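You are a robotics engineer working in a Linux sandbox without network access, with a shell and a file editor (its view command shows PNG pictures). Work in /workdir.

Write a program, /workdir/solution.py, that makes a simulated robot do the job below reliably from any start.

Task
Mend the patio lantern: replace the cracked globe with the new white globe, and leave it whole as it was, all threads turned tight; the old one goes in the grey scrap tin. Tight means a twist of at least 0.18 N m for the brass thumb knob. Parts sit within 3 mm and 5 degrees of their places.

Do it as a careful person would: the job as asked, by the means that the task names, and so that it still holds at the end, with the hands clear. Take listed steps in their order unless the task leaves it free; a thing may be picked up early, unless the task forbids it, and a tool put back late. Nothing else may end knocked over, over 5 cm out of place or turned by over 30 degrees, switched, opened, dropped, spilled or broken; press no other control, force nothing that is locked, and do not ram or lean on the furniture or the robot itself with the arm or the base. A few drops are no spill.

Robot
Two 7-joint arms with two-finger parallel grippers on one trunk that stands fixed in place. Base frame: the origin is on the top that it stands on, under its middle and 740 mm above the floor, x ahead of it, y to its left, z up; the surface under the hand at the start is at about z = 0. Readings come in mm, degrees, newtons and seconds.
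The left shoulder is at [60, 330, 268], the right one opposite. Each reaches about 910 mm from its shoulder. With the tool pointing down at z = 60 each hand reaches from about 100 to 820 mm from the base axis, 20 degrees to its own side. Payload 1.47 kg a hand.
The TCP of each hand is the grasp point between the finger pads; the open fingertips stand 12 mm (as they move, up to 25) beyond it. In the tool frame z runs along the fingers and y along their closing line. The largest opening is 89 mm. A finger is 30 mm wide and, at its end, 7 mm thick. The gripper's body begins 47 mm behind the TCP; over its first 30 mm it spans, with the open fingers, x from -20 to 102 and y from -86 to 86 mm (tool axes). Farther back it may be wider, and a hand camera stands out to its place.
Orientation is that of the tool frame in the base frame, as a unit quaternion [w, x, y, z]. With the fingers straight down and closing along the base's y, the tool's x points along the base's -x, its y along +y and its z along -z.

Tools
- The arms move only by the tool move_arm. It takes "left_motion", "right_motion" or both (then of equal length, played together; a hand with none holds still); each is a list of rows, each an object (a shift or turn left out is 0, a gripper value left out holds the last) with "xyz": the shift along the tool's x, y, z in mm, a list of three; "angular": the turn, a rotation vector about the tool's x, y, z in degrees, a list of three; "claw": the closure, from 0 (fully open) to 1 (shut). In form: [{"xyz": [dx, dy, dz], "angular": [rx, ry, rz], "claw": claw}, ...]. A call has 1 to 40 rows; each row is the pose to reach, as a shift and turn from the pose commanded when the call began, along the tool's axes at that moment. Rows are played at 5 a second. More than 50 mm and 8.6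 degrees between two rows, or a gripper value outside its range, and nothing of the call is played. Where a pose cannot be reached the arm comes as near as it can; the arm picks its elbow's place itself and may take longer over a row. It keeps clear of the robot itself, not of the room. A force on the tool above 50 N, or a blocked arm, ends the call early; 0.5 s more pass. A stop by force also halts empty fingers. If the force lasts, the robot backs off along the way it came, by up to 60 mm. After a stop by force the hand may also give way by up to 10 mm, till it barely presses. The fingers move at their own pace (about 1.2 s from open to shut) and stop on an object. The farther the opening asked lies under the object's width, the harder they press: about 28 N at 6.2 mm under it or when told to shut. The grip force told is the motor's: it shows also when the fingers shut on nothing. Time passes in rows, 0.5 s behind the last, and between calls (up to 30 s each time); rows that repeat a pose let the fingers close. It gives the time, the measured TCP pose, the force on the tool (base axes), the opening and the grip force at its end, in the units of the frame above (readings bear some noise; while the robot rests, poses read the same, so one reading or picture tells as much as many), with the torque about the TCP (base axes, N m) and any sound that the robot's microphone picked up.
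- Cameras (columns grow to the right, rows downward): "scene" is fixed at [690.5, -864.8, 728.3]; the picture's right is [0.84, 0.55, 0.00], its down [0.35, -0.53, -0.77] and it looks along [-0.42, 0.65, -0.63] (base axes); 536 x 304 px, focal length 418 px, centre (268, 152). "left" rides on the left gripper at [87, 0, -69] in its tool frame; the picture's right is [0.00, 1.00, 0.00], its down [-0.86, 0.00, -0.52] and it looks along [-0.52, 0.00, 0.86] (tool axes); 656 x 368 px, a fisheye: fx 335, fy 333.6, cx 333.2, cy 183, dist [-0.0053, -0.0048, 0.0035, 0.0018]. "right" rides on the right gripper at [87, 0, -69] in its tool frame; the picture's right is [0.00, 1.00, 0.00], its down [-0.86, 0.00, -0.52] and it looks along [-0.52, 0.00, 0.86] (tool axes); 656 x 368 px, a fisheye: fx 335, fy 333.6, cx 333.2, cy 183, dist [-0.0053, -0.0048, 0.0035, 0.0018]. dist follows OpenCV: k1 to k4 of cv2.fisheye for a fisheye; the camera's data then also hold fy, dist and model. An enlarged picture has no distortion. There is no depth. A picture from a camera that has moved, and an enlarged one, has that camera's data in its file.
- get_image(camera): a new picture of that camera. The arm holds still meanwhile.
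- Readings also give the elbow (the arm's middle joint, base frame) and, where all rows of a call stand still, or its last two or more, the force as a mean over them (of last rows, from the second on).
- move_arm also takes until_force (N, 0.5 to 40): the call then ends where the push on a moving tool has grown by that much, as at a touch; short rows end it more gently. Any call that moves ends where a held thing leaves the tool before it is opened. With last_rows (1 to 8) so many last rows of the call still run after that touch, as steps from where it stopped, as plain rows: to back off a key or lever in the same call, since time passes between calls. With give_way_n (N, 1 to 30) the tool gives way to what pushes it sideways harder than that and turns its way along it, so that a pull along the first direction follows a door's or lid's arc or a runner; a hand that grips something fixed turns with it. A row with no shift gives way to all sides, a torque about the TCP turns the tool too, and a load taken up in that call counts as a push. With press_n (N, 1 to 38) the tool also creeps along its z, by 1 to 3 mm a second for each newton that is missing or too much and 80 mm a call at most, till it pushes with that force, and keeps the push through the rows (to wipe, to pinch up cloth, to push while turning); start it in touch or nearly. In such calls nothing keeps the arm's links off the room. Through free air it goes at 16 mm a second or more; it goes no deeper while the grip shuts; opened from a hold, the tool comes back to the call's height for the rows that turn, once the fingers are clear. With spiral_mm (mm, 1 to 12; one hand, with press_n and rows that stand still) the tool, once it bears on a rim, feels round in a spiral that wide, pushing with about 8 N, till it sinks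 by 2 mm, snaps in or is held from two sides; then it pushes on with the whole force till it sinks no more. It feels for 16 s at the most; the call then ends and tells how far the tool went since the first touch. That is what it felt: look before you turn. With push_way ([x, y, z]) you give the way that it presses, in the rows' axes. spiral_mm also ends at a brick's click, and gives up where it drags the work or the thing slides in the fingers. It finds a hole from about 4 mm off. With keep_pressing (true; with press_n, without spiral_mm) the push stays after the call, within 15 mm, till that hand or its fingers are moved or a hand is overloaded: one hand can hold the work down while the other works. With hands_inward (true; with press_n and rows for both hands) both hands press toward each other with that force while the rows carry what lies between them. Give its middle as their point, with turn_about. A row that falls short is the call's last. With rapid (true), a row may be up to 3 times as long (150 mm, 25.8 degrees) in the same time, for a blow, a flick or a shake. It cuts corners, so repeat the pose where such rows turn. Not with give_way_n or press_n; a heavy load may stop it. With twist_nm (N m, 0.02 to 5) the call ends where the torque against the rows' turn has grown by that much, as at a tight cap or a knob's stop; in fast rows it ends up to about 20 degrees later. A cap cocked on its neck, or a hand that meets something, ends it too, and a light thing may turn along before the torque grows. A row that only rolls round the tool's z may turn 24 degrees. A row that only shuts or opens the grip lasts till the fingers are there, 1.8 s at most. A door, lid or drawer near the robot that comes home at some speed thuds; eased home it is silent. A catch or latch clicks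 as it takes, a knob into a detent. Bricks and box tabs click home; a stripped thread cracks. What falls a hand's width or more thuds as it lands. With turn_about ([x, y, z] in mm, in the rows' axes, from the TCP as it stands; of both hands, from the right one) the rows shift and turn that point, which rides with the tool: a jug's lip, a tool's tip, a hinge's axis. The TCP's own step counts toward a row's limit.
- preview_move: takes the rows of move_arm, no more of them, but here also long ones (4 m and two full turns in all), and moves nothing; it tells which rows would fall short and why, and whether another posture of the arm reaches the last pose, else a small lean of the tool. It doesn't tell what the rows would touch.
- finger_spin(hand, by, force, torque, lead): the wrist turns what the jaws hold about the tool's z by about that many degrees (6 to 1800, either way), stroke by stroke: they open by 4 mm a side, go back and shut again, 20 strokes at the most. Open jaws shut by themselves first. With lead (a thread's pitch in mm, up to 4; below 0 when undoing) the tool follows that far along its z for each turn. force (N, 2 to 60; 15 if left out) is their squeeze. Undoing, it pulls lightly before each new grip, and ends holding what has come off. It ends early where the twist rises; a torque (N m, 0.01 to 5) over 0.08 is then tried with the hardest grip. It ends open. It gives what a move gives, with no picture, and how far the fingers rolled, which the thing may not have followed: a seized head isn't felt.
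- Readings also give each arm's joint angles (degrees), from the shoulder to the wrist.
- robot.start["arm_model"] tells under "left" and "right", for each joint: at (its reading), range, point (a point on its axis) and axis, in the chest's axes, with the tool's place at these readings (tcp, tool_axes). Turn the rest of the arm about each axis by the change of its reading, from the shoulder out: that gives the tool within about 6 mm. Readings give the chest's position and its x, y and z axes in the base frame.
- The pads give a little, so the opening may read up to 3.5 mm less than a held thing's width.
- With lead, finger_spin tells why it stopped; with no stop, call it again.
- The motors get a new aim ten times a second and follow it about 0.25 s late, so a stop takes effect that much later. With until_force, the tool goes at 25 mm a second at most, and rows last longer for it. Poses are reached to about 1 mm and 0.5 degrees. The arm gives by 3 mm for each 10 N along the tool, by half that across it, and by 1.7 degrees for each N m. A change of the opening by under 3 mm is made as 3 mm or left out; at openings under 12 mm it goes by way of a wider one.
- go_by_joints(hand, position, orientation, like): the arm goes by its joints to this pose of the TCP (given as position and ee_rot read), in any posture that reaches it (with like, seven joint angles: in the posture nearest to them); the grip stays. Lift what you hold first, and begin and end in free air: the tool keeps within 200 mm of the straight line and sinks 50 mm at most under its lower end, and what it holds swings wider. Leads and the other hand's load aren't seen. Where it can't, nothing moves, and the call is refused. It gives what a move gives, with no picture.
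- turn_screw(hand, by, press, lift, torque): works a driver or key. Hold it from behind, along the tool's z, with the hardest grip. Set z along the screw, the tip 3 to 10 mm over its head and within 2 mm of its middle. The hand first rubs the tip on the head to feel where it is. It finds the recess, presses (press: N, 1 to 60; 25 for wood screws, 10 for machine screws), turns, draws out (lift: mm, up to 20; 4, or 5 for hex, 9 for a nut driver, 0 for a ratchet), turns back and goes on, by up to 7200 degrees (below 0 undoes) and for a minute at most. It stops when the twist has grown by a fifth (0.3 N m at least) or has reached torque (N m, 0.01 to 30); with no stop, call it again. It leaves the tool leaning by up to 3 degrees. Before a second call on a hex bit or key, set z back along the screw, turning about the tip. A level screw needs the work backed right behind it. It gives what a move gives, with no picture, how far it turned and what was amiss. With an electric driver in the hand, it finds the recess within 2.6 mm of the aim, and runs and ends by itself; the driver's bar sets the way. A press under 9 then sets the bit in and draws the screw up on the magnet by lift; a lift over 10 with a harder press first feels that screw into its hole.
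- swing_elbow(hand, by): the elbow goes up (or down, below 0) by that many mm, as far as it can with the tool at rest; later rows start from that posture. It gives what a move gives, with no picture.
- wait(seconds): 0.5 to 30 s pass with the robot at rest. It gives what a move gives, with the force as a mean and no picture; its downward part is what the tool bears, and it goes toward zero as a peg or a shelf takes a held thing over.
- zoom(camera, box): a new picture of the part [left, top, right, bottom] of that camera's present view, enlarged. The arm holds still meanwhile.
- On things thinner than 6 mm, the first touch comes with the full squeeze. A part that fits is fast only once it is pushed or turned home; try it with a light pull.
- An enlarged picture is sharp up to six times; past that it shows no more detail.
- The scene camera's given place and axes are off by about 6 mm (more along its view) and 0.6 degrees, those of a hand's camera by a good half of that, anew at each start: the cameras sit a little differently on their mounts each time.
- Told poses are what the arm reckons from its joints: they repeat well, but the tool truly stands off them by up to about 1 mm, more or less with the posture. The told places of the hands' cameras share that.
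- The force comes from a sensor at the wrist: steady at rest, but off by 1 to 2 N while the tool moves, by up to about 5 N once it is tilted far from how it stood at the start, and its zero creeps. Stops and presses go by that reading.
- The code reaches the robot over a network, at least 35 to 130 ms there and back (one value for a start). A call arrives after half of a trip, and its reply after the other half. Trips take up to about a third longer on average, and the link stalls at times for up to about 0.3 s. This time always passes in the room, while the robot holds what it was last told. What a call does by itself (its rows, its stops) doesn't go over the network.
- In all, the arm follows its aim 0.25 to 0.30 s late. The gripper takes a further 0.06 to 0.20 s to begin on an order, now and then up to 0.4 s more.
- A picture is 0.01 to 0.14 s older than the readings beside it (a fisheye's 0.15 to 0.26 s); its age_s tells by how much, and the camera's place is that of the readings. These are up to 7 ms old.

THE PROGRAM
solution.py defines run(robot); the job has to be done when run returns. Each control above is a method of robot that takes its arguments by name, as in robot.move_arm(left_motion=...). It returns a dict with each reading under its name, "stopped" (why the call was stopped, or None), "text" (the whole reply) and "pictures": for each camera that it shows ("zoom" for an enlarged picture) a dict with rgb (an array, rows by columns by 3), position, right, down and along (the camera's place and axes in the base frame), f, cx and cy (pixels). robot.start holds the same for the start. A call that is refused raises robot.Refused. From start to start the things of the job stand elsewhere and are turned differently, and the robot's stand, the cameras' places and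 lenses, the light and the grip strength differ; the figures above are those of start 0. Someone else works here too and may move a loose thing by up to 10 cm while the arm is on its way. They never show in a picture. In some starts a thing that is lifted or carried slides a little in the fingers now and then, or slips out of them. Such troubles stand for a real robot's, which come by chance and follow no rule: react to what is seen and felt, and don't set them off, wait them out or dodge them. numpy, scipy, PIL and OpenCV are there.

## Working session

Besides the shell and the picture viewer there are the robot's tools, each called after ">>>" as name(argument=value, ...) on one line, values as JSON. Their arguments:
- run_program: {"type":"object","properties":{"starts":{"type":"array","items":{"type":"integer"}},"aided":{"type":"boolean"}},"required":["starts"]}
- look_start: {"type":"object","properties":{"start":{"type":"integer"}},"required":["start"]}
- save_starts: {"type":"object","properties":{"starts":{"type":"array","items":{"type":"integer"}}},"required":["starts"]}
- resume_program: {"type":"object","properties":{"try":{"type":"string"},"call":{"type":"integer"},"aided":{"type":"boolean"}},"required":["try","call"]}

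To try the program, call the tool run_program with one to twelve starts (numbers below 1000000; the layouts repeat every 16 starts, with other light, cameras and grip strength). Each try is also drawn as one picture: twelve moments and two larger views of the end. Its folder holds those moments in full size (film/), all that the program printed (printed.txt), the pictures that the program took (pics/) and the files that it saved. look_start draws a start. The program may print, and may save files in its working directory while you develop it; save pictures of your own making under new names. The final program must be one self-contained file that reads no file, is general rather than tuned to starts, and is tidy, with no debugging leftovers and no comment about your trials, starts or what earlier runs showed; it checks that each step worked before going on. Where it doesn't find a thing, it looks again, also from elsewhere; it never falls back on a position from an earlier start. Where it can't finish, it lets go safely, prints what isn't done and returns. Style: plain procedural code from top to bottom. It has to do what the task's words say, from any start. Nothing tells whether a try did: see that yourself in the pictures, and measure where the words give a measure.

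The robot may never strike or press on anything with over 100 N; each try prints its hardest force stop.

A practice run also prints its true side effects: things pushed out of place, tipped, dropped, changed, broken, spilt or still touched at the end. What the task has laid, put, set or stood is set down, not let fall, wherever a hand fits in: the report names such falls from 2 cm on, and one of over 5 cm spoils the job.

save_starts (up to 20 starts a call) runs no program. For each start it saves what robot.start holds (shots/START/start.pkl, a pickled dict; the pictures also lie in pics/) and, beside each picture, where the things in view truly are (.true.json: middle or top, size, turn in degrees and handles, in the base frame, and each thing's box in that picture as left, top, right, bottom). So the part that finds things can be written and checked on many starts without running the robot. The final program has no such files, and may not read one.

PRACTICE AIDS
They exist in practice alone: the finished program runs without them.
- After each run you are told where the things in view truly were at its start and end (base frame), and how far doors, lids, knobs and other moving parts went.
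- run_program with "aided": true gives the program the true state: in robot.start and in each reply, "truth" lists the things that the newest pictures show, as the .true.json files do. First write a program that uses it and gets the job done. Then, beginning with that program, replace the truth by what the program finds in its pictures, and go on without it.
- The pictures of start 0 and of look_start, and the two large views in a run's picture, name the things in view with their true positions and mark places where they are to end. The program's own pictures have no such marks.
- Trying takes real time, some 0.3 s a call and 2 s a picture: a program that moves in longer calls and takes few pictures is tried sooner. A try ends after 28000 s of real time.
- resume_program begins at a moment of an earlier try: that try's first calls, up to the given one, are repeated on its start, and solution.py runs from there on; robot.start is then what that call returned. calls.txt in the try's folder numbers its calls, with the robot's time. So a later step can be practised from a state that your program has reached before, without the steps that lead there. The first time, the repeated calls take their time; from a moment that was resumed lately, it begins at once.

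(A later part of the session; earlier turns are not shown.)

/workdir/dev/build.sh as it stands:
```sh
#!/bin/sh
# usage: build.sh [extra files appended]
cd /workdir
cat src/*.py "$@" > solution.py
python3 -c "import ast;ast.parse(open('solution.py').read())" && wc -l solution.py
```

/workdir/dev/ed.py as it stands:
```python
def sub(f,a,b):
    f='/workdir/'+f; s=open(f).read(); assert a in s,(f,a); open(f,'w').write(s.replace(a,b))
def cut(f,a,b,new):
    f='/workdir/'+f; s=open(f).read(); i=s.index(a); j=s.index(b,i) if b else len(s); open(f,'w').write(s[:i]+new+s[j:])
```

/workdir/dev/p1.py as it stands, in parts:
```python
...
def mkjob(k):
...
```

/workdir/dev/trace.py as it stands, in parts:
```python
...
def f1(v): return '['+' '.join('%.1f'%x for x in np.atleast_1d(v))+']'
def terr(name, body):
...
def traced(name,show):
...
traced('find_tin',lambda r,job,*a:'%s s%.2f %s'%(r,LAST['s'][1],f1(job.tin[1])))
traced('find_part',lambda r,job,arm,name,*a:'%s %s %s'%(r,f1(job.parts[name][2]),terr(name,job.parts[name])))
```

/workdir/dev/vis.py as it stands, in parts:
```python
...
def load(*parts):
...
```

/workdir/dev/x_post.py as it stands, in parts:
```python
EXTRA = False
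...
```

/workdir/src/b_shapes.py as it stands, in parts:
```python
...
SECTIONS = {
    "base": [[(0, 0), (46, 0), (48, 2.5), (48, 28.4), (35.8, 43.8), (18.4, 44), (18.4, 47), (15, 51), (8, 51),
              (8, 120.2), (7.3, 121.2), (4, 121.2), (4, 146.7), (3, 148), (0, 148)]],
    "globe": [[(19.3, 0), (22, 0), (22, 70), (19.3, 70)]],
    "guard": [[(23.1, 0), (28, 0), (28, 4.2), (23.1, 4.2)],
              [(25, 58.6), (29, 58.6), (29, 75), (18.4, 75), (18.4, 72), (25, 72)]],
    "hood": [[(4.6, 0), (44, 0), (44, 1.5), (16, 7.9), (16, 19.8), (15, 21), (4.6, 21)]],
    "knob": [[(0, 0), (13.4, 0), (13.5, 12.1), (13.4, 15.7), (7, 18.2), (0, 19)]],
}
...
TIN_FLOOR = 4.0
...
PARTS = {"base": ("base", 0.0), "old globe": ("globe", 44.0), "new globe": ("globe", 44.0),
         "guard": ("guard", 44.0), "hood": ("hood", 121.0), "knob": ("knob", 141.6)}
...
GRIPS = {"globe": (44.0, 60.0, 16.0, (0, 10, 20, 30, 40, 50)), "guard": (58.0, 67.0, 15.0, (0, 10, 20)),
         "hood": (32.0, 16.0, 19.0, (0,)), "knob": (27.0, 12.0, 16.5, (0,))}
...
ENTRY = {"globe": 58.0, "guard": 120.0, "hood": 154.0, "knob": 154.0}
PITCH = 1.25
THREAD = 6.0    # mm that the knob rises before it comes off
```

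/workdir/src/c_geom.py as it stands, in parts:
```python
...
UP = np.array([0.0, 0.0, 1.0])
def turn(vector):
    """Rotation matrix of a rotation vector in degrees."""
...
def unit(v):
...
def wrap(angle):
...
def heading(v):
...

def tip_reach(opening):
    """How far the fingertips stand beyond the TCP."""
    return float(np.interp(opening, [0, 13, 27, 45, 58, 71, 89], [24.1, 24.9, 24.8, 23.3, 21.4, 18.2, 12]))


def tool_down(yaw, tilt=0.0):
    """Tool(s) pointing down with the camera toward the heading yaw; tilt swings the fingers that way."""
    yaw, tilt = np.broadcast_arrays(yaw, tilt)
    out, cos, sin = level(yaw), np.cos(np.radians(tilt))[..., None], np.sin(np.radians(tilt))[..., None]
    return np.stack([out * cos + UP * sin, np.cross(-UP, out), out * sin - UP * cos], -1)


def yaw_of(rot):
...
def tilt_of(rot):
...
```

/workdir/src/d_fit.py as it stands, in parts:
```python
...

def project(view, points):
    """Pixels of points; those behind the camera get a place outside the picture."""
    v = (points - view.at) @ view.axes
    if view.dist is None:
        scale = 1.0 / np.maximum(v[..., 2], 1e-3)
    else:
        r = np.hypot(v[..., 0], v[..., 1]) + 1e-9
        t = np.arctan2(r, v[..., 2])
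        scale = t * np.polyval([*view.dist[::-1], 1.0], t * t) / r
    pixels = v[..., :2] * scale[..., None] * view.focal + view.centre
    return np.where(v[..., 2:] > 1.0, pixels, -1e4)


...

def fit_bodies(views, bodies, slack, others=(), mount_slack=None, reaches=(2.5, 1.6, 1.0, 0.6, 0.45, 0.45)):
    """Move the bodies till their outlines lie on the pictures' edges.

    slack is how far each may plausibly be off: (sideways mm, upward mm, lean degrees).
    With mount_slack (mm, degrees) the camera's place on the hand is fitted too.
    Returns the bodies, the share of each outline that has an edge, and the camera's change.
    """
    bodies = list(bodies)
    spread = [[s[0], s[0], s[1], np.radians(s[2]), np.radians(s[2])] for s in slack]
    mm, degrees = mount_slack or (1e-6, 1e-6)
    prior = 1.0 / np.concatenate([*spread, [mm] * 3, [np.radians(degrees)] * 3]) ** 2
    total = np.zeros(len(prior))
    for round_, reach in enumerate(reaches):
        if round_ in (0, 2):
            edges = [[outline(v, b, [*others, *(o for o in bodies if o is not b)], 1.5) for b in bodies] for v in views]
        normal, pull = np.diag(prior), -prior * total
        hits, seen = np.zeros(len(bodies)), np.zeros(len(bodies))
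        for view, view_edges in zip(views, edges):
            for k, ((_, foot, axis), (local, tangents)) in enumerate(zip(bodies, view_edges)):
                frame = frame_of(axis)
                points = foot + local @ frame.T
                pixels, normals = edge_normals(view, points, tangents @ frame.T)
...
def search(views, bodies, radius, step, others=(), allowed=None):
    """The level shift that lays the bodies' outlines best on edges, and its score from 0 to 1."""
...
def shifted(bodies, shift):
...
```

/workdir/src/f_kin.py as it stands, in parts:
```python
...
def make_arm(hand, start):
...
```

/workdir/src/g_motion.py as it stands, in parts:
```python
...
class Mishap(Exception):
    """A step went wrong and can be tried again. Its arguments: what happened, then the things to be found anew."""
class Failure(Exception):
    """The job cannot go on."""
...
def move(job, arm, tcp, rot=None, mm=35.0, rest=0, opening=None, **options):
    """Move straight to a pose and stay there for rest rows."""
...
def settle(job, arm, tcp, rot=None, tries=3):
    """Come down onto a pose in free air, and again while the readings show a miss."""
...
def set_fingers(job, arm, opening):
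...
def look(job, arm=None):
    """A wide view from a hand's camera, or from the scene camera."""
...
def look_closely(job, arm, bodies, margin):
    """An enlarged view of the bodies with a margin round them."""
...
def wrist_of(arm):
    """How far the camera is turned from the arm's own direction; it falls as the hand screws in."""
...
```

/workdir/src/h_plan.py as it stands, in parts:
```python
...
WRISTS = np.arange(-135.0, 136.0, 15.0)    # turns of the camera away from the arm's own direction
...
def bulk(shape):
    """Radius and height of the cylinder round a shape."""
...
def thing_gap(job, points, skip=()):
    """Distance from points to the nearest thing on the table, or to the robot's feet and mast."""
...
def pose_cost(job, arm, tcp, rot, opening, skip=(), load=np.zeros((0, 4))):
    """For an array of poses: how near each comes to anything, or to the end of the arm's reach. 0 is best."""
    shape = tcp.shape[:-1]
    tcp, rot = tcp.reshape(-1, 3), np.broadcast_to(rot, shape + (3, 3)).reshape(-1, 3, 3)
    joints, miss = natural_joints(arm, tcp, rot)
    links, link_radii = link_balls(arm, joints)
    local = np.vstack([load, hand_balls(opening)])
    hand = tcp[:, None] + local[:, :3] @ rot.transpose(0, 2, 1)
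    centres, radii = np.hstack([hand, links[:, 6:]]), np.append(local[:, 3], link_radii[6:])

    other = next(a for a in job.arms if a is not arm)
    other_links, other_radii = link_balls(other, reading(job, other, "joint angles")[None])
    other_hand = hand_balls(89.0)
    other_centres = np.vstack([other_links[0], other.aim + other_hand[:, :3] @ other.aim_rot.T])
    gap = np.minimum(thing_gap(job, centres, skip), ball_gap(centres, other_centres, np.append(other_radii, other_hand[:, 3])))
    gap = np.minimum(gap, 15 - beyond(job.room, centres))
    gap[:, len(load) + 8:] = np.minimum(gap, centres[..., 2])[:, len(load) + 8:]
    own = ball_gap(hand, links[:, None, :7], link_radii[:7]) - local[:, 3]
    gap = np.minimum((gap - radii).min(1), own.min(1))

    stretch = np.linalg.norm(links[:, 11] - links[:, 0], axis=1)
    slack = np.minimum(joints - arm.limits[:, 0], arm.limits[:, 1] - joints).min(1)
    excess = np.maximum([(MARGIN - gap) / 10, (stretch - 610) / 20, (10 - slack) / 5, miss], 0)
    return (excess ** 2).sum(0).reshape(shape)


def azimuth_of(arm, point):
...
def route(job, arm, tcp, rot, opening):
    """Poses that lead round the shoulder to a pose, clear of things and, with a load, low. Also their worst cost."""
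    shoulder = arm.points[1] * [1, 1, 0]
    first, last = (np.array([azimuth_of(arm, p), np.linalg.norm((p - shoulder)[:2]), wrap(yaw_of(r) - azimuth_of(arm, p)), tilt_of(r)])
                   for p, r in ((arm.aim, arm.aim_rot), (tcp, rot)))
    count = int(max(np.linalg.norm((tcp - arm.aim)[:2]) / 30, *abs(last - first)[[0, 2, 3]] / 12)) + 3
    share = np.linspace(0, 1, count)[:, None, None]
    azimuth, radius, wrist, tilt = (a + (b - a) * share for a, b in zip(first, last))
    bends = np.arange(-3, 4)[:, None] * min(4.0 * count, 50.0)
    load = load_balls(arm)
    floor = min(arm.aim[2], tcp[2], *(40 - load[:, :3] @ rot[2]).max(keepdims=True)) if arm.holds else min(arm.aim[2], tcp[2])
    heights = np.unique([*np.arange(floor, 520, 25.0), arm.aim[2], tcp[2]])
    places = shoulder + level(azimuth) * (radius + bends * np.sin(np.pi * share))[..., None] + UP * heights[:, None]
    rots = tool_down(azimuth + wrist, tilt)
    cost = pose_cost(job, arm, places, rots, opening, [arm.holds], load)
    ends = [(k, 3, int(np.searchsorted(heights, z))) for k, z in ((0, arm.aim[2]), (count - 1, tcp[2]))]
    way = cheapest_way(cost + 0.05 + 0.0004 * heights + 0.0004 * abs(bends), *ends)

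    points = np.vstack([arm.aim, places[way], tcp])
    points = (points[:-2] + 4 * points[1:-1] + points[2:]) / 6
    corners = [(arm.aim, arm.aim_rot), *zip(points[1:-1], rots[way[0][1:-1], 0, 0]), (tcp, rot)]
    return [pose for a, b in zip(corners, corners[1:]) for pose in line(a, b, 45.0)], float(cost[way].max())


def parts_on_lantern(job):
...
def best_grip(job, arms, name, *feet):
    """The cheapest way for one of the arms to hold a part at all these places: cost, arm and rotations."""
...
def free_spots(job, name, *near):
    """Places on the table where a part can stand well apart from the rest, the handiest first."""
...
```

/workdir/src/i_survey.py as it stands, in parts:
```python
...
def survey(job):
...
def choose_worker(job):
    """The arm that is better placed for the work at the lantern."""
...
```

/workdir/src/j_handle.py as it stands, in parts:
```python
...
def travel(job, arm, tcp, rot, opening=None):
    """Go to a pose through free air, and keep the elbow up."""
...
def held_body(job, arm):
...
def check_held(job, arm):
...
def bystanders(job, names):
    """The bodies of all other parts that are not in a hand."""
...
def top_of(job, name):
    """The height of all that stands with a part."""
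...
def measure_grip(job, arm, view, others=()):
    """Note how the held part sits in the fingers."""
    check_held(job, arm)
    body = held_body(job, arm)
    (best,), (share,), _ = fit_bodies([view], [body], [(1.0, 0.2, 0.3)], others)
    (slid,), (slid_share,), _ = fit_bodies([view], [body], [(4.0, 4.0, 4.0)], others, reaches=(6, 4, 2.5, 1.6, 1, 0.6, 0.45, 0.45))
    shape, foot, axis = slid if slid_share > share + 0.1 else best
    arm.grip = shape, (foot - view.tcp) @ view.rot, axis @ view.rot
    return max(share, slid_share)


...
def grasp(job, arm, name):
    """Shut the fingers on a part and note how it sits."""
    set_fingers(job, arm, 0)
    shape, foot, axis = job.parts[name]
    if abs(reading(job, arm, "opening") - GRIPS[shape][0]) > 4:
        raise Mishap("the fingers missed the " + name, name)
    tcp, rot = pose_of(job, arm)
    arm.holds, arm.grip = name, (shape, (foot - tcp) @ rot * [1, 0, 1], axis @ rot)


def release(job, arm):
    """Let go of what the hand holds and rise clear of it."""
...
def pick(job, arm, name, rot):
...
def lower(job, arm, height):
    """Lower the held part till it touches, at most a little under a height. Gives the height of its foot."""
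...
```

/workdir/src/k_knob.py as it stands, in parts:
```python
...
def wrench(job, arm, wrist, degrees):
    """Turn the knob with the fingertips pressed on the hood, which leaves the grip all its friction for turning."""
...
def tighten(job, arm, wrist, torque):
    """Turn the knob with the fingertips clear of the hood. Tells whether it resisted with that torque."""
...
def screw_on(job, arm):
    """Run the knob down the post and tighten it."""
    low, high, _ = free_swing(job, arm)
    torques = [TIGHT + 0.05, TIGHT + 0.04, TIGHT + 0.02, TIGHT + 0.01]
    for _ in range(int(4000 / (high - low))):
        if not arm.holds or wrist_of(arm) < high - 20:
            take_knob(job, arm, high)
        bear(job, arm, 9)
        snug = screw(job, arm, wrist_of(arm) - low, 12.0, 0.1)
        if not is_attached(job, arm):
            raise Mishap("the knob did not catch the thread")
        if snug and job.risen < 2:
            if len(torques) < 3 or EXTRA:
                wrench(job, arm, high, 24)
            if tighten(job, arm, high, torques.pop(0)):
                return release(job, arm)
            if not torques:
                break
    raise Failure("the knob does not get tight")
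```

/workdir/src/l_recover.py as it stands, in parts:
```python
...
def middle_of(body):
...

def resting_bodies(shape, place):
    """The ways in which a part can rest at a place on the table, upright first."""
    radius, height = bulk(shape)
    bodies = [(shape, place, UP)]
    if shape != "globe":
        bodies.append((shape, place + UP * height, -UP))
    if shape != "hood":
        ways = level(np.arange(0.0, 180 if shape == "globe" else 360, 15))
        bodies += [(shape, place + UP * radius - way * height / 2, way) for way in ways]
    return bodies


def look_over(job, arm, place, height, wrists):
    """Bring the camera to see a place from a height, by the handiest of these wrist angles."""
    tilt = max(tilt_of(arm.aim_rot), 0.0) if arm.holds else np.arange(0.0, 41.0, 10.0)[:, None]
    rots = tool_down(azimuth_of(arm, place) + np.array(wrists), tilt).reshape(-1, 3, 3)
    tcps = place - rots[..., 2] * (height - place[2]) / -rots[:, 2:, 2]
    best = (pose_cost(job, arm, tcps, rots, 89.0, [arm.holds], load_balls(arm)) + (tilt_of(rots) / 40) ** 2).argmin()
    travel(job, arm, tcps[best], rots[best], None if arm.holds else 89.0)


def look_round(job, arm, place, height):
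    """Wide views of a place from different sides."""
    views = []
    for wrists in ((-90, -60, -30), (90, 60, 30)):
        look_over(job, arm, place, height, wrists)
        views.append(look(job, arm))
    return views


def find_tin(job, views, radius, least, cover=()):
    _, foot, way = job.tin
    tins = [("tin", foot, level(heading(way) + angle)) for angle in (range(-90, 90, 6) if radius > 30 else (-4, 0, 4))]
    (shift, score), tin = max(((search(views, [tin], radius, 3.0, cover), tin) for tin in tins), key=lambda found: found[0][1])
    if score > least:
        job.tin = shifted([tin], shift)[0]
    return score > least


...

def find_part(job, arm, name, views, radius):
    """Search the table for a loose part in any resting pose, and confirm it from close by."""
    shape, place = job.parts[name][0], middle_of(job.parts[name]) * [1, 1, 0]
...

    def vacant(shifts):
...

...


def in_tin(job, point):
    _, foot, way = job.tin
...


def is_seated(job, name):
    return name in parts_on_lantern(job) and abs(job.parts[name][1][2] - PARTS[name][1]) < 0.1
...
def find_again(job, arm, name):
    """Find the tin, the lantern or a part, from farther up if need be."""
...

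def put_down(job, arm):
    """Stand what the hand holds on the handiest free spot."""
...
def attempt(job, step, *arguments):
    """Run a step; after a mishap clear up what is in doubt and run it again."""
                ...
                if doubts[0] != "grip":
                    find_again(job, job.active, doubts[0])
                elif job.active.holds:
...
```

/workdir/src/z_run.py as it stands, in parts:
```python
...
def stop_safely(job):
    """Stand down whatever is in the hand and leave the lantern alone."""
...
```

```bash
cd /workdir; mkdir -p bak; cp -r src bak/src_0400; cat > /tmp/e1.py <<'E'
exec(open('/workdir/dev/ed.py').read())
sub('src/b_shapes.py','"knob": [[(0, 0), (13.4, 0),','"knob": [[(0, 9), (4.3, 9), (4.3, 0), (13.4, 0),')
sub('src/c_geom.py','''def tool_down(''','''def tip_drop(rot, opening):
    """How far under the TCP the lowest corner of the fingertips lies."""
    return 15 * abs(rot[..., 2, 0]) + (opening / 2 + 7) * abs(rot[..., 2, 1]) - tip_reach(opening) * rot[..., 2, 2]


def tool_down(''')
sub('src/c_geom.py','''def tip_reach(''','''def lean_of(axis):
    return np.degrees(np.arccos(np.clip(axis[2], -1.0, 1.0)))


def leaning(way, lean):
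    """The rotation that tips what stands upright toward a heading."""
    return turn([0, 0, way]) @ turn([0, lean, 0])


def tip_reach(''')
cut('src/l_recover.py','def resting_bodies','def look_over','''def resting_body(shape, place, axis):
    """The body with this axis that has its middle over a place and its lowest point as high as that."""
    radii, heights = np.vstack(SECTIONS[shape]).T
    lowest = (heights * axis[2] - radii * np.hypot(*axis[:2])).min()
    return shape, place - axis * [1, 1, 0] * heights.max() / 2 - UP * lowest, axis


def resting_bodies(shape, place, leans):
    return [resting_body(shape, place, leaning(way, lean)[:, 2]) for lean in leans
            for way in np.linspace(0, 360, int(23.5 * np.sin(np.radians(lean))) + 1, endpoint=False)]


''')
cut('src/l_recover.py','def look_round','def find_tin','''def look_round(job, arm, place, height, bodies=None):
    """Views of a place from three sides: wide ones, or enlarged ones of some bodies."""
    views = []
    for wrists in ((-90, -60, -120), (0, -20, 20), (90, 60, 120))[::1 if wrist_of(arm) < 0 else -1]:
        look_over(job, arm, place, height, wrists)
        views.append(look_closely(job, arm, bodies, 25) if bodies else look(job, arm))
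    return views


''')
cut('src/l_recover.py','def find_part','def in_tin','''def best_guesses(views, bodies, radius, step, others, allowed=None):
    """The bodies, each shifted to where it matches the views best, with their scores; the best comes first."""
    found = [(search(views, [body], radius, step, others, allowed), body) for body in bodies]
    return sorted(((score, shifted([body], shift)[0]) for (shift, score), body in found), key=lambda guess: -guess[0])


def fit_loose_part(views, shape, spot, others):
    """How a part rests or leans near a spot, and the share of its outline that shows there."""
    fits = []
    for leans in ([lean] for lean in (*RESTS[shape], *PROPS[shape])):
        _, body = best_guesses(views, resting_bodies(shape, spot, leans), 15, 1.5, others)[0]
        if leans[0] in RESTS[shape]:
            (rests,), (share,), _ = fit_bodies(views, [body], [(3.0, 0.2, 5.0 if leans[0] % 180 else 0.05)], others)
            fits.append((share + 0.08, rests))
        (leans,), (share,), _ = fit_bodies(views, [body], [(5.0, 5.0, 10.0)], others, reaches=WIDE_REACHES)
        fits.append((share, leans))
    return max(fits, key=lambda fit: fit[0])


def find_part(job, arm, name, views, radius):
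    """Search the table for a loose part in any resting pose, and confirm it from close by."""
    shape, place = job.parts[name][0], middle_of(job.parts[name]) * [1, 1, 0]
    others = bystanders(job, [name])

    def vacant(shifts):
        return thing_gap(job, place + shifts + UP * 10, [name, "tin"]) > min(bulk(shape)[0], bulk(shape)[1] / 2) - 5

    tried = []
    for _, body in best_guesses(views, resting_bodies(shape, place, RESTS[shape]), radius, 3.0, others, vacant):
        spot = middle_of(body) * [1, 1, 0]
        if len(tried) == 3 or any(np.linalg.norm(spot - other) < 25 for other in tried):
            continue
        tried.append(spot)
        job.parts[name] = body
        share, job.parts[name] = fit_loose_part(look_round(job, arm, spot + UP * 20, 195, [body]), shape, spot + UP * floor_at(job, spot), others)
        if share > 0.5:
            return True
    job.parts[name] = shape, place, UP
    return False


''')
sub('src/l_recover.py','''def is_seated(''','''def floor_at(job, point):
    return TIN_FLOOR if in_tin(job, point) else 0.0


def is_seated(''')
sub('src/b_shapes.py','PITCH = 1.25','''# For each shape: the leans at which it can rest on the table, and those worth trying when it is propped on something.
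RESTS = {"globe": (0, 90), "guard": (0, 90, 180), "hood": (0, 180), "knob": (0, 87, 180)}
PROPS = {"globe": (25, 60), "guard": (25, 60), "hood": (15, 35, 60, 150), "knob": (25,)}
PITCH = 1.25''')
sub('src/d_fit.py','\n\ndef project(','''
REACHES = (2.5, 1.6, 1.0, 0.6, 0.45, 0.45)    # mm within which an edge is sought, round by round
WIDE_REACHES = (6.0, 5.0, 4.0, *REACHES)


def project(''')
sub('src/d_fit.py','reaches=(2.5, 1.6, 1.0, 0.6, 0.45, 0.45)):','reaches=REACHES):')
sub('src/d_fit.py','if round_ in (0, 2):','if round_ in (0, 2, 5) and round_ < len(reaches) - 1:')
sub('src/j_handle.py','reaches=(6, 4, 2.5, 1.6, 1, 0.6, 0.45, 0.45))','reaches=WIDE_REACHES)')
s=open('/workdir/src/l_recover.py').read()
i=s.index('def put_down')
open('/workdir/src/l_recover.py','w').write(s[:i].rstrip()+'\n')
open('/workdir/src/m_right.py','w').write('''
# ---------------------------------------------------------------- setting things right

SWING = (-35.0, 55.0)    # a quarter turn of the tool's tilt that keeps camera and wrist off the table


def is_handy(job, name):
    """Whether a part needs no help: it is on the lantern, scrapped, or stands where the usual grip gets at it."""
    _, foot, axis = job.parts[name]
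    if name in parts_on_lantern(job) or name == "old globe" and in_tin(job, middle_of(job.parts[name])):
        return True
    return lean_of(axis) < 3 and best_grip(job, job.arms if name.endswith("globe") else [job.worker], name, foot)[0] < 9


def loose_grip(job, arm, name, opening):
    """The best hold of a part as it lies, near its upper end: TCP, rotation, and the tool's tilts for what follows.

    The first of these tilts stands or lays the part down; if it lays it, the second is the one that will take it up again.
    """
    shape, foot, axis = job.parts[name]
    width, height, depth, _ = GRIPS[shape]
    inverted = lean_of(axis) > 125
    if inverted:
        foot, axis = foot + axis * bulk(shape)[1], -axis
    yaws, slants = (a.ravel() for a in np.meshgrid(np.arange(0.0, 360, 15), [0.0] if shape == "hood" else np.arange(-95.0, 96, 5)))
    rots = leaning(heading(axis), lean_of(axis)) @ tool_down(yaws, slants)
    stands = (slants >= SWING[0]) & (slants <= SWING[1]) & (not inverted)
    tilts = np.where(stands, slants, slants - 90 * np.sign(slants))
    wrists = wrap(yaw_of(rots) - azimuth_of(arm, foot))
    usable = (abs(tilt_of(rots) - 10) < 52) & (abs(rots[:, 2, 1]) < 0.6) & (abs(wrists) < 136) & (abs(tilts - 10) < 46) & (stands | (slants != 0))
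    if not usable.any():
        raise Failure("there is no way to take the %s as it lies" % name)
    rots, slants, stands, tilts, wrists = (a[usable] for a in (rots, slants, stands, tilts, wrists))

    tcps = foot + axis * height - depth * rots[..., 2]
    raised = np.maximum(floor_at(job, foot) + 2 + np.maximum(tip_drop(rots, width), tip_drop(rots, opening)) - tcps[:, 2], 0)
    tcps += UP * raised[:, None]
    skip = [name, "tin"] if in_tin(job, foot) else [name]
    cost = pose_cost(job, arm, tcps + UP * np.array([0, 50])[:, None, None], rots, opening, skip).sum(0) + 6 * ~stands
    cost += (raised / 5) ** 4 + (rots[:, 2, 1] / 0.25) ** 2 + (wrists / 150) ** 2 + (tilt_of(rots) / 50) ** 2 + (tilts / 50) ** 2
    k = cost.argmin()
    return tcps[k], rots[k], [tilts[k]] if stands[k] else [tilts[k], SWING[int((slants[k] > 0) == inverted)]]


def roomy_place(job, arm, name, tilts):
    """A free spot and a rotation for the tool at the first of some tilts, such that there is room for all of them."""
    _, height, depth, _ = GRIPS[PARTS[name][0]]
    spots = np.array(free_spots(job, name, arm.aim, job.parts["base"][1]))
    yaws = azimuth_of(arm, spots)[:, None] + WRISTS
    rots = tool_down(yaws, np.array(tilts)[:, None, None])
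    tcps = spots[:, None] + UP * (max(height, 18) if len(tilts) == 1 else 20) - depth * rots[..., 2]
    cost = pose_cost(job, arm, tcps, rots, 89.0, [name]).sum(0) + (WRISTS / 150) ** 2 + abs(WRISTS - wrist_of(arm)) / 150
    cost += np.linalg.norm((spots - arm.aim)[:, None, :2], axis=-1) / 150
    spot, wrist = np.unravel_index(cost.argmin(), cost.shape)
    return spots[spot], rots[0, spot, wrist]


def set_right(job, arm, name):
    """Take a fallen or hemmed-in part to a free spot. Stand it there if one hold allows it, or else lay it handily."""
    shape = job.parts[name][0]
    opening = min(GRIPS[shape][0] + 20, 89)
    tcp, rot, tilts = loose_grip(job, arm, name, opening)
    away = unit(UP - rot[:, 1] * rot[2, 1])
    travel(job, arm, tcp + away * (top_of(job, name) + 20 + tip_drop(rot, opening) - tcp[2]) / away[2], rot, opening)
    if not move(job, arm, tcp + away * 4, mm=4, until_force=4):
        raise Mishap("the fingers met something over the " + name, name)
    settle(job, arm, tcp, rot, tries=2)
    grasp(job, arm, name)
    move(job, arm, arm.aim + away * 35, mm=5, until_force=8)
    check_held(job, arm)

    spot, rot = roomy_place(job, arm, name, tilts)
    _, grip_foot, grip_axis = arm.grip
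    tcp = resting_body(shape, spot, rot @ grip_axis)[1] - rot @ grip_foot
    tcp[2] = max(tcp[2], tip_drop(rot, GRIPS[shape][0]))
    travel(job, arm, tcp + UP * 30, rot)
    lower(job, arm, (tcp + rot @ grip_foot)[2])
    release(job, arm)


def recover(job, arm, name):
    """Find a thing again, and stand it up if it is a part that has fallen."""
    for _ in range(6):
        find_again(job, arm, name)
        if name in ("tin", "base") or is_handy(job, name):
            return
        set_right(job, arm, name)
    raise Failure("could not stand the %s up again" % name)


'''+s[i:].replace('find_again(job, job.active, doubts[0])','recover(job, job.active, doubts[0])'))
sub('src/j_handle.py','(foot - tcp) @ rot * [1, 0, 1], axis @ rot)','(foot - tcp) @ rot * [1, 0, 1], unit(axis @ rot * [1, 0, 1]))')
sub('src/h_plan.py','''    gap[:, len(load) + 8:] = np.minimum(gap, centres[..., 2])[:, len(load) + 8:]
''','''    over_table = centres[..., 2] + np.repeat([5, 40, 0], [len(load), 8, len(radii) - len(load) - 8])
    gap = np.minimum(gap, over_table)
''')
sub('src/h_plan.py','*(40 - load[:, :3] @ rot[2])','*(22 - load[:, :3] @ rot[2])')
cut('src/k_knob.py','''            if len(torques) < 3 or EXTRA:''','''            if not torques''','''            tight = tighten(job, arm, high, torques.pop(0))
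            wrench(job, arm, high, 24)
            if tight:
                return release(job, arm)
''')
E
python3 /tmp/e1.py; dev/build.sh; cat > dev/p2.py <<'E'
exec(open('/workdir/dev/p1.py').read().split("if __name__")[0])
rng=np.random.default_rng(0)
_pc=pose_cost
for k in map(int,sys.argv[1:] or range(16)):
    job=mkjob(k); w=job.worker=choose_worker(job); L=job.parts['base'][1]
    for n in ('knob','hood','guard'):
        f=job.parts[n][1]; S=free_spots(job,n,f)
        c=[(best_grip(job,[w],n,f,s),s) for s in S[:8]]; g,s=min(c,key=lambda x:x[0][0]+np.linalg.norm((x[1]-f)[:2])/100)
        job.parts[n]=(n,s,UP)
    out='%2d'%k
    for n,lean in (('knob',87),('knob',87),('guard',90),('guard',90),('knob',180),('new globe',90)):
        keep=job.parts[n]; sh=keep[0]
        job.parts[n]=resting_body(sh,keep[1]+rng.normal(0,20,3)*[1,1,0],leaning(rng.uniform(0,360),lean)[:,2]); out+=' |'+n[:2]
        for it in range(4):
            op=GRIPS[sh][0]+20; tcp,rot,tilts=loose_grip(job,w,n,op); c1=pose_cost(job,w,tcp[None],rot,op,[n])[0]
            w.aim,w.aim_rot=tcp,rot; _,foot,axis=job.parts[n]; gf,ga=(foot-tcp)@rot,axis@rot
            spot,r2=roomy_place(job,w,n,tilts); b=resting_body(sh,spot,r2@ga); t2=b[1]-r2@gf; t2[2]=max(t2[2],tip_drop(r2,GRIPS[sh][0])); c2=pose_cost(job,w,t2[None],r2,op,[n])[0]
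            job.parts[n]=b; out+=' %.0f>%.0f(%.0f,%.0f)'%(tilt_of(rot),tilt_of(r2),c1,c2)
            if lean_of(b[2])<3: break
        job.parts[n]=keep
    print(out)
E
time python3 dev/p2.py
```

```text
1637 solution.py
 0 |kn 3>0(0,0) -35>55(1,0) |kn 2>5(0,0) -35>55(1,0) |gu 0>0(2,0) -35>55(0,0) |gu -35>55(0,0) |kn -35>55(1,2) -35>55(1,0) |ne 55>-35(1,0)
 1 |kn 8>5(1,0) -35>55(1,0) |kn -32>55(0,0) |gu -35>55(0,0) |gu 55>-35(0,0) |kn -35>55(1,0) -35>55(1,0) |ne 55>-35(0,0)
 2 |kn -8>-5(1,0) -35>55(1,0) |kn -3>0(0,0) -35>55(1,0) |gu -35>55(0,0) |gu 55>-35(0,0) |kn -35>55(1,0) -35>55(1,0) |ne 0>0(0,0) 0>0(0,0) -35>55(0,0)
 3 |kn 8>5(0,0) -35>55(1,0) |kn -3>0(2,0) 55>-35(0,1) |gu -0>0(0,0) 55>-35(0,0) |gu -0>0(0,0) 55>-35(0,0) |kn -35>55(1,0) -35>55(1,0) |ne 5>5(1,0) -35>55(0,0)
 4 |kn -32>55(0,0) |kn 52>-35(1,1) |gu -5>-5(4,0) 55>-35(0,0) |gu -35>55(2,0) |kn -35>55(1,0) -35>55(1,0) |ne -0>0(0,0) 55>-35(0,0)
 5 |kn -7>-10(1,0) -35>55(1,0) |kn -3>0(2,0) 55>-35(0,1) |gu -35>55(2,0) |gu 55>-35(0,0) |kn 55>-35(2,1) -35>55(1,0) |ne 5>5(0,0) -35>55(0,0)
 6 |kn 8>5(0,0) -35>55(1,0) |kn -8>-5(5,0) 55>-35(0,1) |gu -35>55(0,0) |gu 60>-30(0,0) |kn -35>55(1,1) -35>55(1,0) |ne -0>0(0,0) 55>-35(0,0)
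 7 |kn -32>55(0,0) |kn -32>55(0,0) |gu -5>-5(1,0) 55>-35(0,0) |gu 20>20(0,0) 55>-35(0,0) |kn -35>55(1,0) -35>55(1,0) |ne -35>55(0,0)
 8 |kn 2>5(0,0) -35>55(1,0) |kn -8>-5(6,0) 55>-35(0,1) |gu -35>55(0,0) |gu -35>55(0,0) |kn -35>55(1,0) -35>55(1,0) |ne -35>55(0,0)
 9 |kn 8>5(1,0) -35>55(1,0) |kn -8>-5(2,0) 55>-35(0,1) |gu 55>-35(0,0) |gu -35>55(0,0) |kn -35>55(1,0) -35>55(1,0) |ne -35>55(0,0)
10 |kn -2>-5(0,0) -35>55(1,0) |kn 3>0(0,0) -35>55(1,0) |gu -35>55(1,0) |gu -5>-5(1,0) 55>-35(0,0) |kn 55>-35(7,1) 55>-35(0,1) |ne 55>-35(1,0)
11 |kn -2>-5(1,0) -35>55(1,0) |kn 57>-30(4,0) |gu -0>0(3,0) 55>-35(0,0) |gu 5>5(2,0) 55>-35(0,0) |kn -35>55(1,0) -35>55(1,0) |ne 55>-35(0,0)
12 |kn -2>-5(2,0) -35>55(1,0) |kn -32>55(1,0) |gu 55>-35(2,0) |gu -35>55(0,0) |kn -35>55(3,0) -35>55(1,0) |ne -5>-5(15,0) -35>55(0,0)
13 |kn -3>0(2,0) 55>-35(0,1) |kn -3>0(0,0) 55>-35(0,1) |gu 0>0(0,0) 0>0(0,0) -0>0(0,0) 0>0(0,0) |gu -0>0(0,0) -35>55(0,0) |kn -35>55(1,1) -35>55(1,0) |ne 5>5(12,0) 55>-35(0,0)
14 |kn -32>55(0,0) |kn -3>0(0,0) 55>-35(0,1) |gu 55>-35(0,0) |gu 0>0(0,0) -35>55(3,0) |kn -35>55(3,0) -35>55(1,0) |ne -35>55(1,0)
15 |kn 8>5(4,0) -35>55(1,0) |kn 7>10(0,0) 55>-35(0,1) |gu -35>55(0,0) |gu 5>5(0,0) 55>-35(0,0) |kn -35>55(8,0) -35>55(1,0) |ne 55>-35(0,0)
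real	0m55.805s
user	0m53.150s
sys	0m0.637s
```

```bash
cd /workdir; cat > /tmp/e2.py <<'E'
exec(open('/workdir/dev/ed.py').read())
sub('src/m_right.py','wrap(yaw_of(rots) - azimuth_of(arm, foot))','wrap(yaw_of(rots) - azimuth_of(arm, foot + axis * height))')
sub('src/m_right.py','+ 6 * ~stands','+ 10 * ~stands')
sub('dev/trace.py',"traced('find_part',","""traced('fit_loose_part',lambda r,job,*a:None) if 0 else None
_flp=fit_loose_part
def fit_loose_part(*a):
    r=_flp(*a); LAST['f']=r[0]; return r
traced('loose_grip',lambda r,job,arm,name,*a:'%s %s tilt %.0f roll %.2f then %s'%(name,f1(r[0]),tilt_of(r[1]),r[1][2,1],r[2]))
traced('set_right',lambda r,job,arm,name:name+' DONE')
traced('find_part',""")
sub('dev/trace.py',"'%s %s %s'%(r,f1(job.parts[name][2]),terr(name,job.parts[name]))","'%s sh%.2f %s %s'%(r,LAST.get('f',0),f1(job.parts[name][2]),terr(name,job.parts[name]))")
E
python3 /tmp/e2.py; python3 dev/p2.py 13 0 2
cat > dev/x_fall.py <<'E'

def run(robot):
    job = SimpleNamespace(robot=robot, now=dict(robot.start), active=None, risen=0.0, arms=[make_arm(hand, robot.start) for hand in ("left", "right")])
    rng = np.random.default_rng(int(abs(robot.start['left_position'][0]) * 10))
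    survey(job); arm = job.active = job.worker = choose_worker(job)
    for s in ((calibrate,), (lay_aside, 'knob'), (lay_aside, 'hood'), (lay_aside, 'guard')): attempt(job, *s)
    def flip(name):
        shape, foot, axis = job.parts[name]; job.parts[name] = shape, foot + axis * bulk(shape)[1], -axis
    def spoil(job, name, mode, done):
        if done: return
        done.append(1)
        if mode == 'invert':
            flip(name); set_right(job, arm, name); flip(name); find_again(job, arm, name); flip(name)
            for _ in range(2):
                set_right(job, arm, name)
                if lean_of(job.parts[name][2]) < 5: break
        else:
            pick(job, arm, name, best_grip(job, [arm], name, job.parts[name][1])[2][0])
            tilt = rng.uniform(40, 65) if name != 'knob' else rng.uniform(60, 75)
            spot, rot = roomy_place(job, arm, name, [tilt])
            travel(job, arm, spot + UP * mode, rot); job.parts[name] = held_body(job, arm); arm.holds = None; set_fingers(job, arm, 89)
        print('SPOILT', name, mode)
        raise Mishap('dropped on purpose', name)
    for name, mode in FALLS:
        try: attempt(job, spoil, name, mode, []); print('RESULT', name, mode, terr(name, job.parts[name]))
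        except Failure as e: print('RESULT FAILED', name, mode, e); job.parts[name] = resting_body(PARTS[name][0], job.parts[name][1] * [1, 1, 0], UP)
    stop_safely(job)
FALLS = [('knob', 60), ('guard', 85), ('new globe', 70), ('knob', 'invert')]
E
dev/build.sh dev/trace.py dev/x_fall.py dev/wrap.py
```

```text
13 |kn -32>55(2,0) |kn -8>-5(1,0) 55>-35(0,1) |gu -35>55(0,0) |gu -35>55(0,0) |kn -35>55(1,1) -35>55(1,0) |ne -0>0(0,0) 55>-35(0,0)
 0 |kn -32>55(6,0) |kn 2>5(0,0) 55>-35(0,1) |gu 55>-35(0,0) |gu -5>-5(0,0) 55>-35(0,0) |kn -35>55(1,0) -35>55(1,0) |ne 55>-35(2,0)
 2 |kn -8>-5(1,0) -35>55(1,0) |kn -3>0(0,0) -35>55(1,0) |gu -35>55(0,0) |gu 55>-35(0,0) |kn -35>55(1,0) -35>55(1,0) |ne 0>0(0,0) -35>55(2,0)
1753 solution.py
```

>>> run_program(starts=[0,5,14], aided=true)

```text
start 0: the program ran to its end; ended at 1088 s after 461 calls; force stops 0; side effects: none; picture: runs/022_start0/film.png
truly, at the start (base frame, mm): lantern base middle [411.0, -463.0, 74.0], turned -177.0 degrees; new white globe middle [497.0, -229.0, 35.0], turned -18.0 degrees; wire guard middle [411.0, -463.0, 82.0], turned -177.0 degrees; lantern hood middle [411.0, -463.0, 131.0], turned -177.0 degrees; brass thumb knob middle [411.0, -463.0, 151.0], turned -177.0 degrees; cracked globe middle [411.0, -463.0, 79.0], turned -177.0 degrees; lantern scrap top [226.0, 14.0, 4.0], turned -45.0 degrees; lantern leaflet middle [583.0, -19.0, 133.0], turned -31.0 degrees; grey scrap tin middle [226.0, 14.0, 15.0], turned -45.0 degrees
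truly, at the end (base frame, mm): lantern base middle [409.0, -464.0, 74.0], turned -177.0 degrees; new white globe middle [515.0, -199.0, 22.0], turned -65.0 degrees; wire guard middle [320.0, -108.0, 38.0], turned -34.0 degrees; lantern hood middle [369.0, -227.0, 11.0], turned -106.0 degrees; brass thumb knob middle [465.0, -275.0, 10.0], turned -103.0 degrees; cracked globe middle [409.0, -464.0, 79.0], turned -177.0 degrees; lantern scrap top [226.0, 14.0, 4.0], turned -45.0 degrees

start 5: the program ran to its end; ended at 725 s after 425 calls; force stops 0; side effects: lantern knob is still touched; picture: runs/022_start5/film.png
truly, at the start (base frame, mm): lantern base middle [314.0, -326.0, 74.0], turned 177.0 degrees; new white globe middle [375.0, -169.0, 35.0], turned -166.0 degrees; wire guard middle [314.0, -326.0, 82.0], turned 177.0 degrees; lantern hood middle [314.0, -326.0, 131.0], turned 177.0 degrees; brass thumb knob middle [314.0, -326.0, 151.0], turned 177.0 degrees; cracked globe middle [314.0, -326.0, 79.0], turned 177.0 degrees; lantern scrap top [370.0, 250.0, 4.0], turned -90.0 degrees; lantern leaflet middle [589.0, -54.0, 133.0], turned -96.0 degrees; grey scrap tin middle [370.0, 250.0, 15.0], turned -90.0 degrees
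truly, at the end (base frame, mm): lantern base middle [310.0, -330.0, 74.0], turned 178.0 degrees; new white globe middle [420.0, -99.0, 22.0], turned 170.0 degrees; wire guard middle [430.0, -7.0, 28.0], turned 178.0 degrees; lantern hood middle [296.0, -59.0, 11.0], turned -111.0 degrees; brass thumb knob middle [347.0, -340.0, 663.0], turned -92.0 degrees; cracked globe middle [310.0, -330.0, 79.0], turned 178.0 degrees; lantern scrap top [370.0, 250.0, 4.0], turned -90.0 degrees

start 14: the program ran to its end; ended at 864 s after 385 calls; force stops 0; side effects: none; picture: runs/022_start14/film.png
truly, at the start (base frame, mm): lantern base middle [536.0, 217.0, 74.0], turned 82.0 degrees; new white globe middle [402.0, -103.0, 35.0], turned -41.0 degrees; wire guard middle [536.0, 217.0, 82.0], turned 82.0 degrees; lantern hood middle [536.0, 217.0, 131.0], turned 82.0 degrees; brass thumb knob middle [536.0, 217.0, 151.0], turned 82.0 degrees; cracked globe middle [536.0, 217.0, 79.0], turned 82.0 degrees; lantern scrap top [800.0, -20.0, 4.0], turned 180.0 degrees; lantern leaflet middle [680.0, -275.0, 133.0], turned -171.0 degrees
truly, at the end (base frame, mm): lantern base middle [539.0, 214.0, 74.0], turned 91.0 degrees; new white globe middle [343.0, -109.0, 35.0], turned -42.0 degrees; wire guard middle [342.0, 250.0, 38.0], turned 45.0 degrees; lantern hood middle [465.0, 83.0, 11.0], turned 83.0 degrees; brass thumb knob middle [663.0, 40.0, 10.0], turned 78.0 degrees; cracked globe middle [538.0, 215.0, 79.0], turned 91.0 degrees; lantern scrap top [800.0, -20.0, 4.0], turned 180.0 degrees
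```

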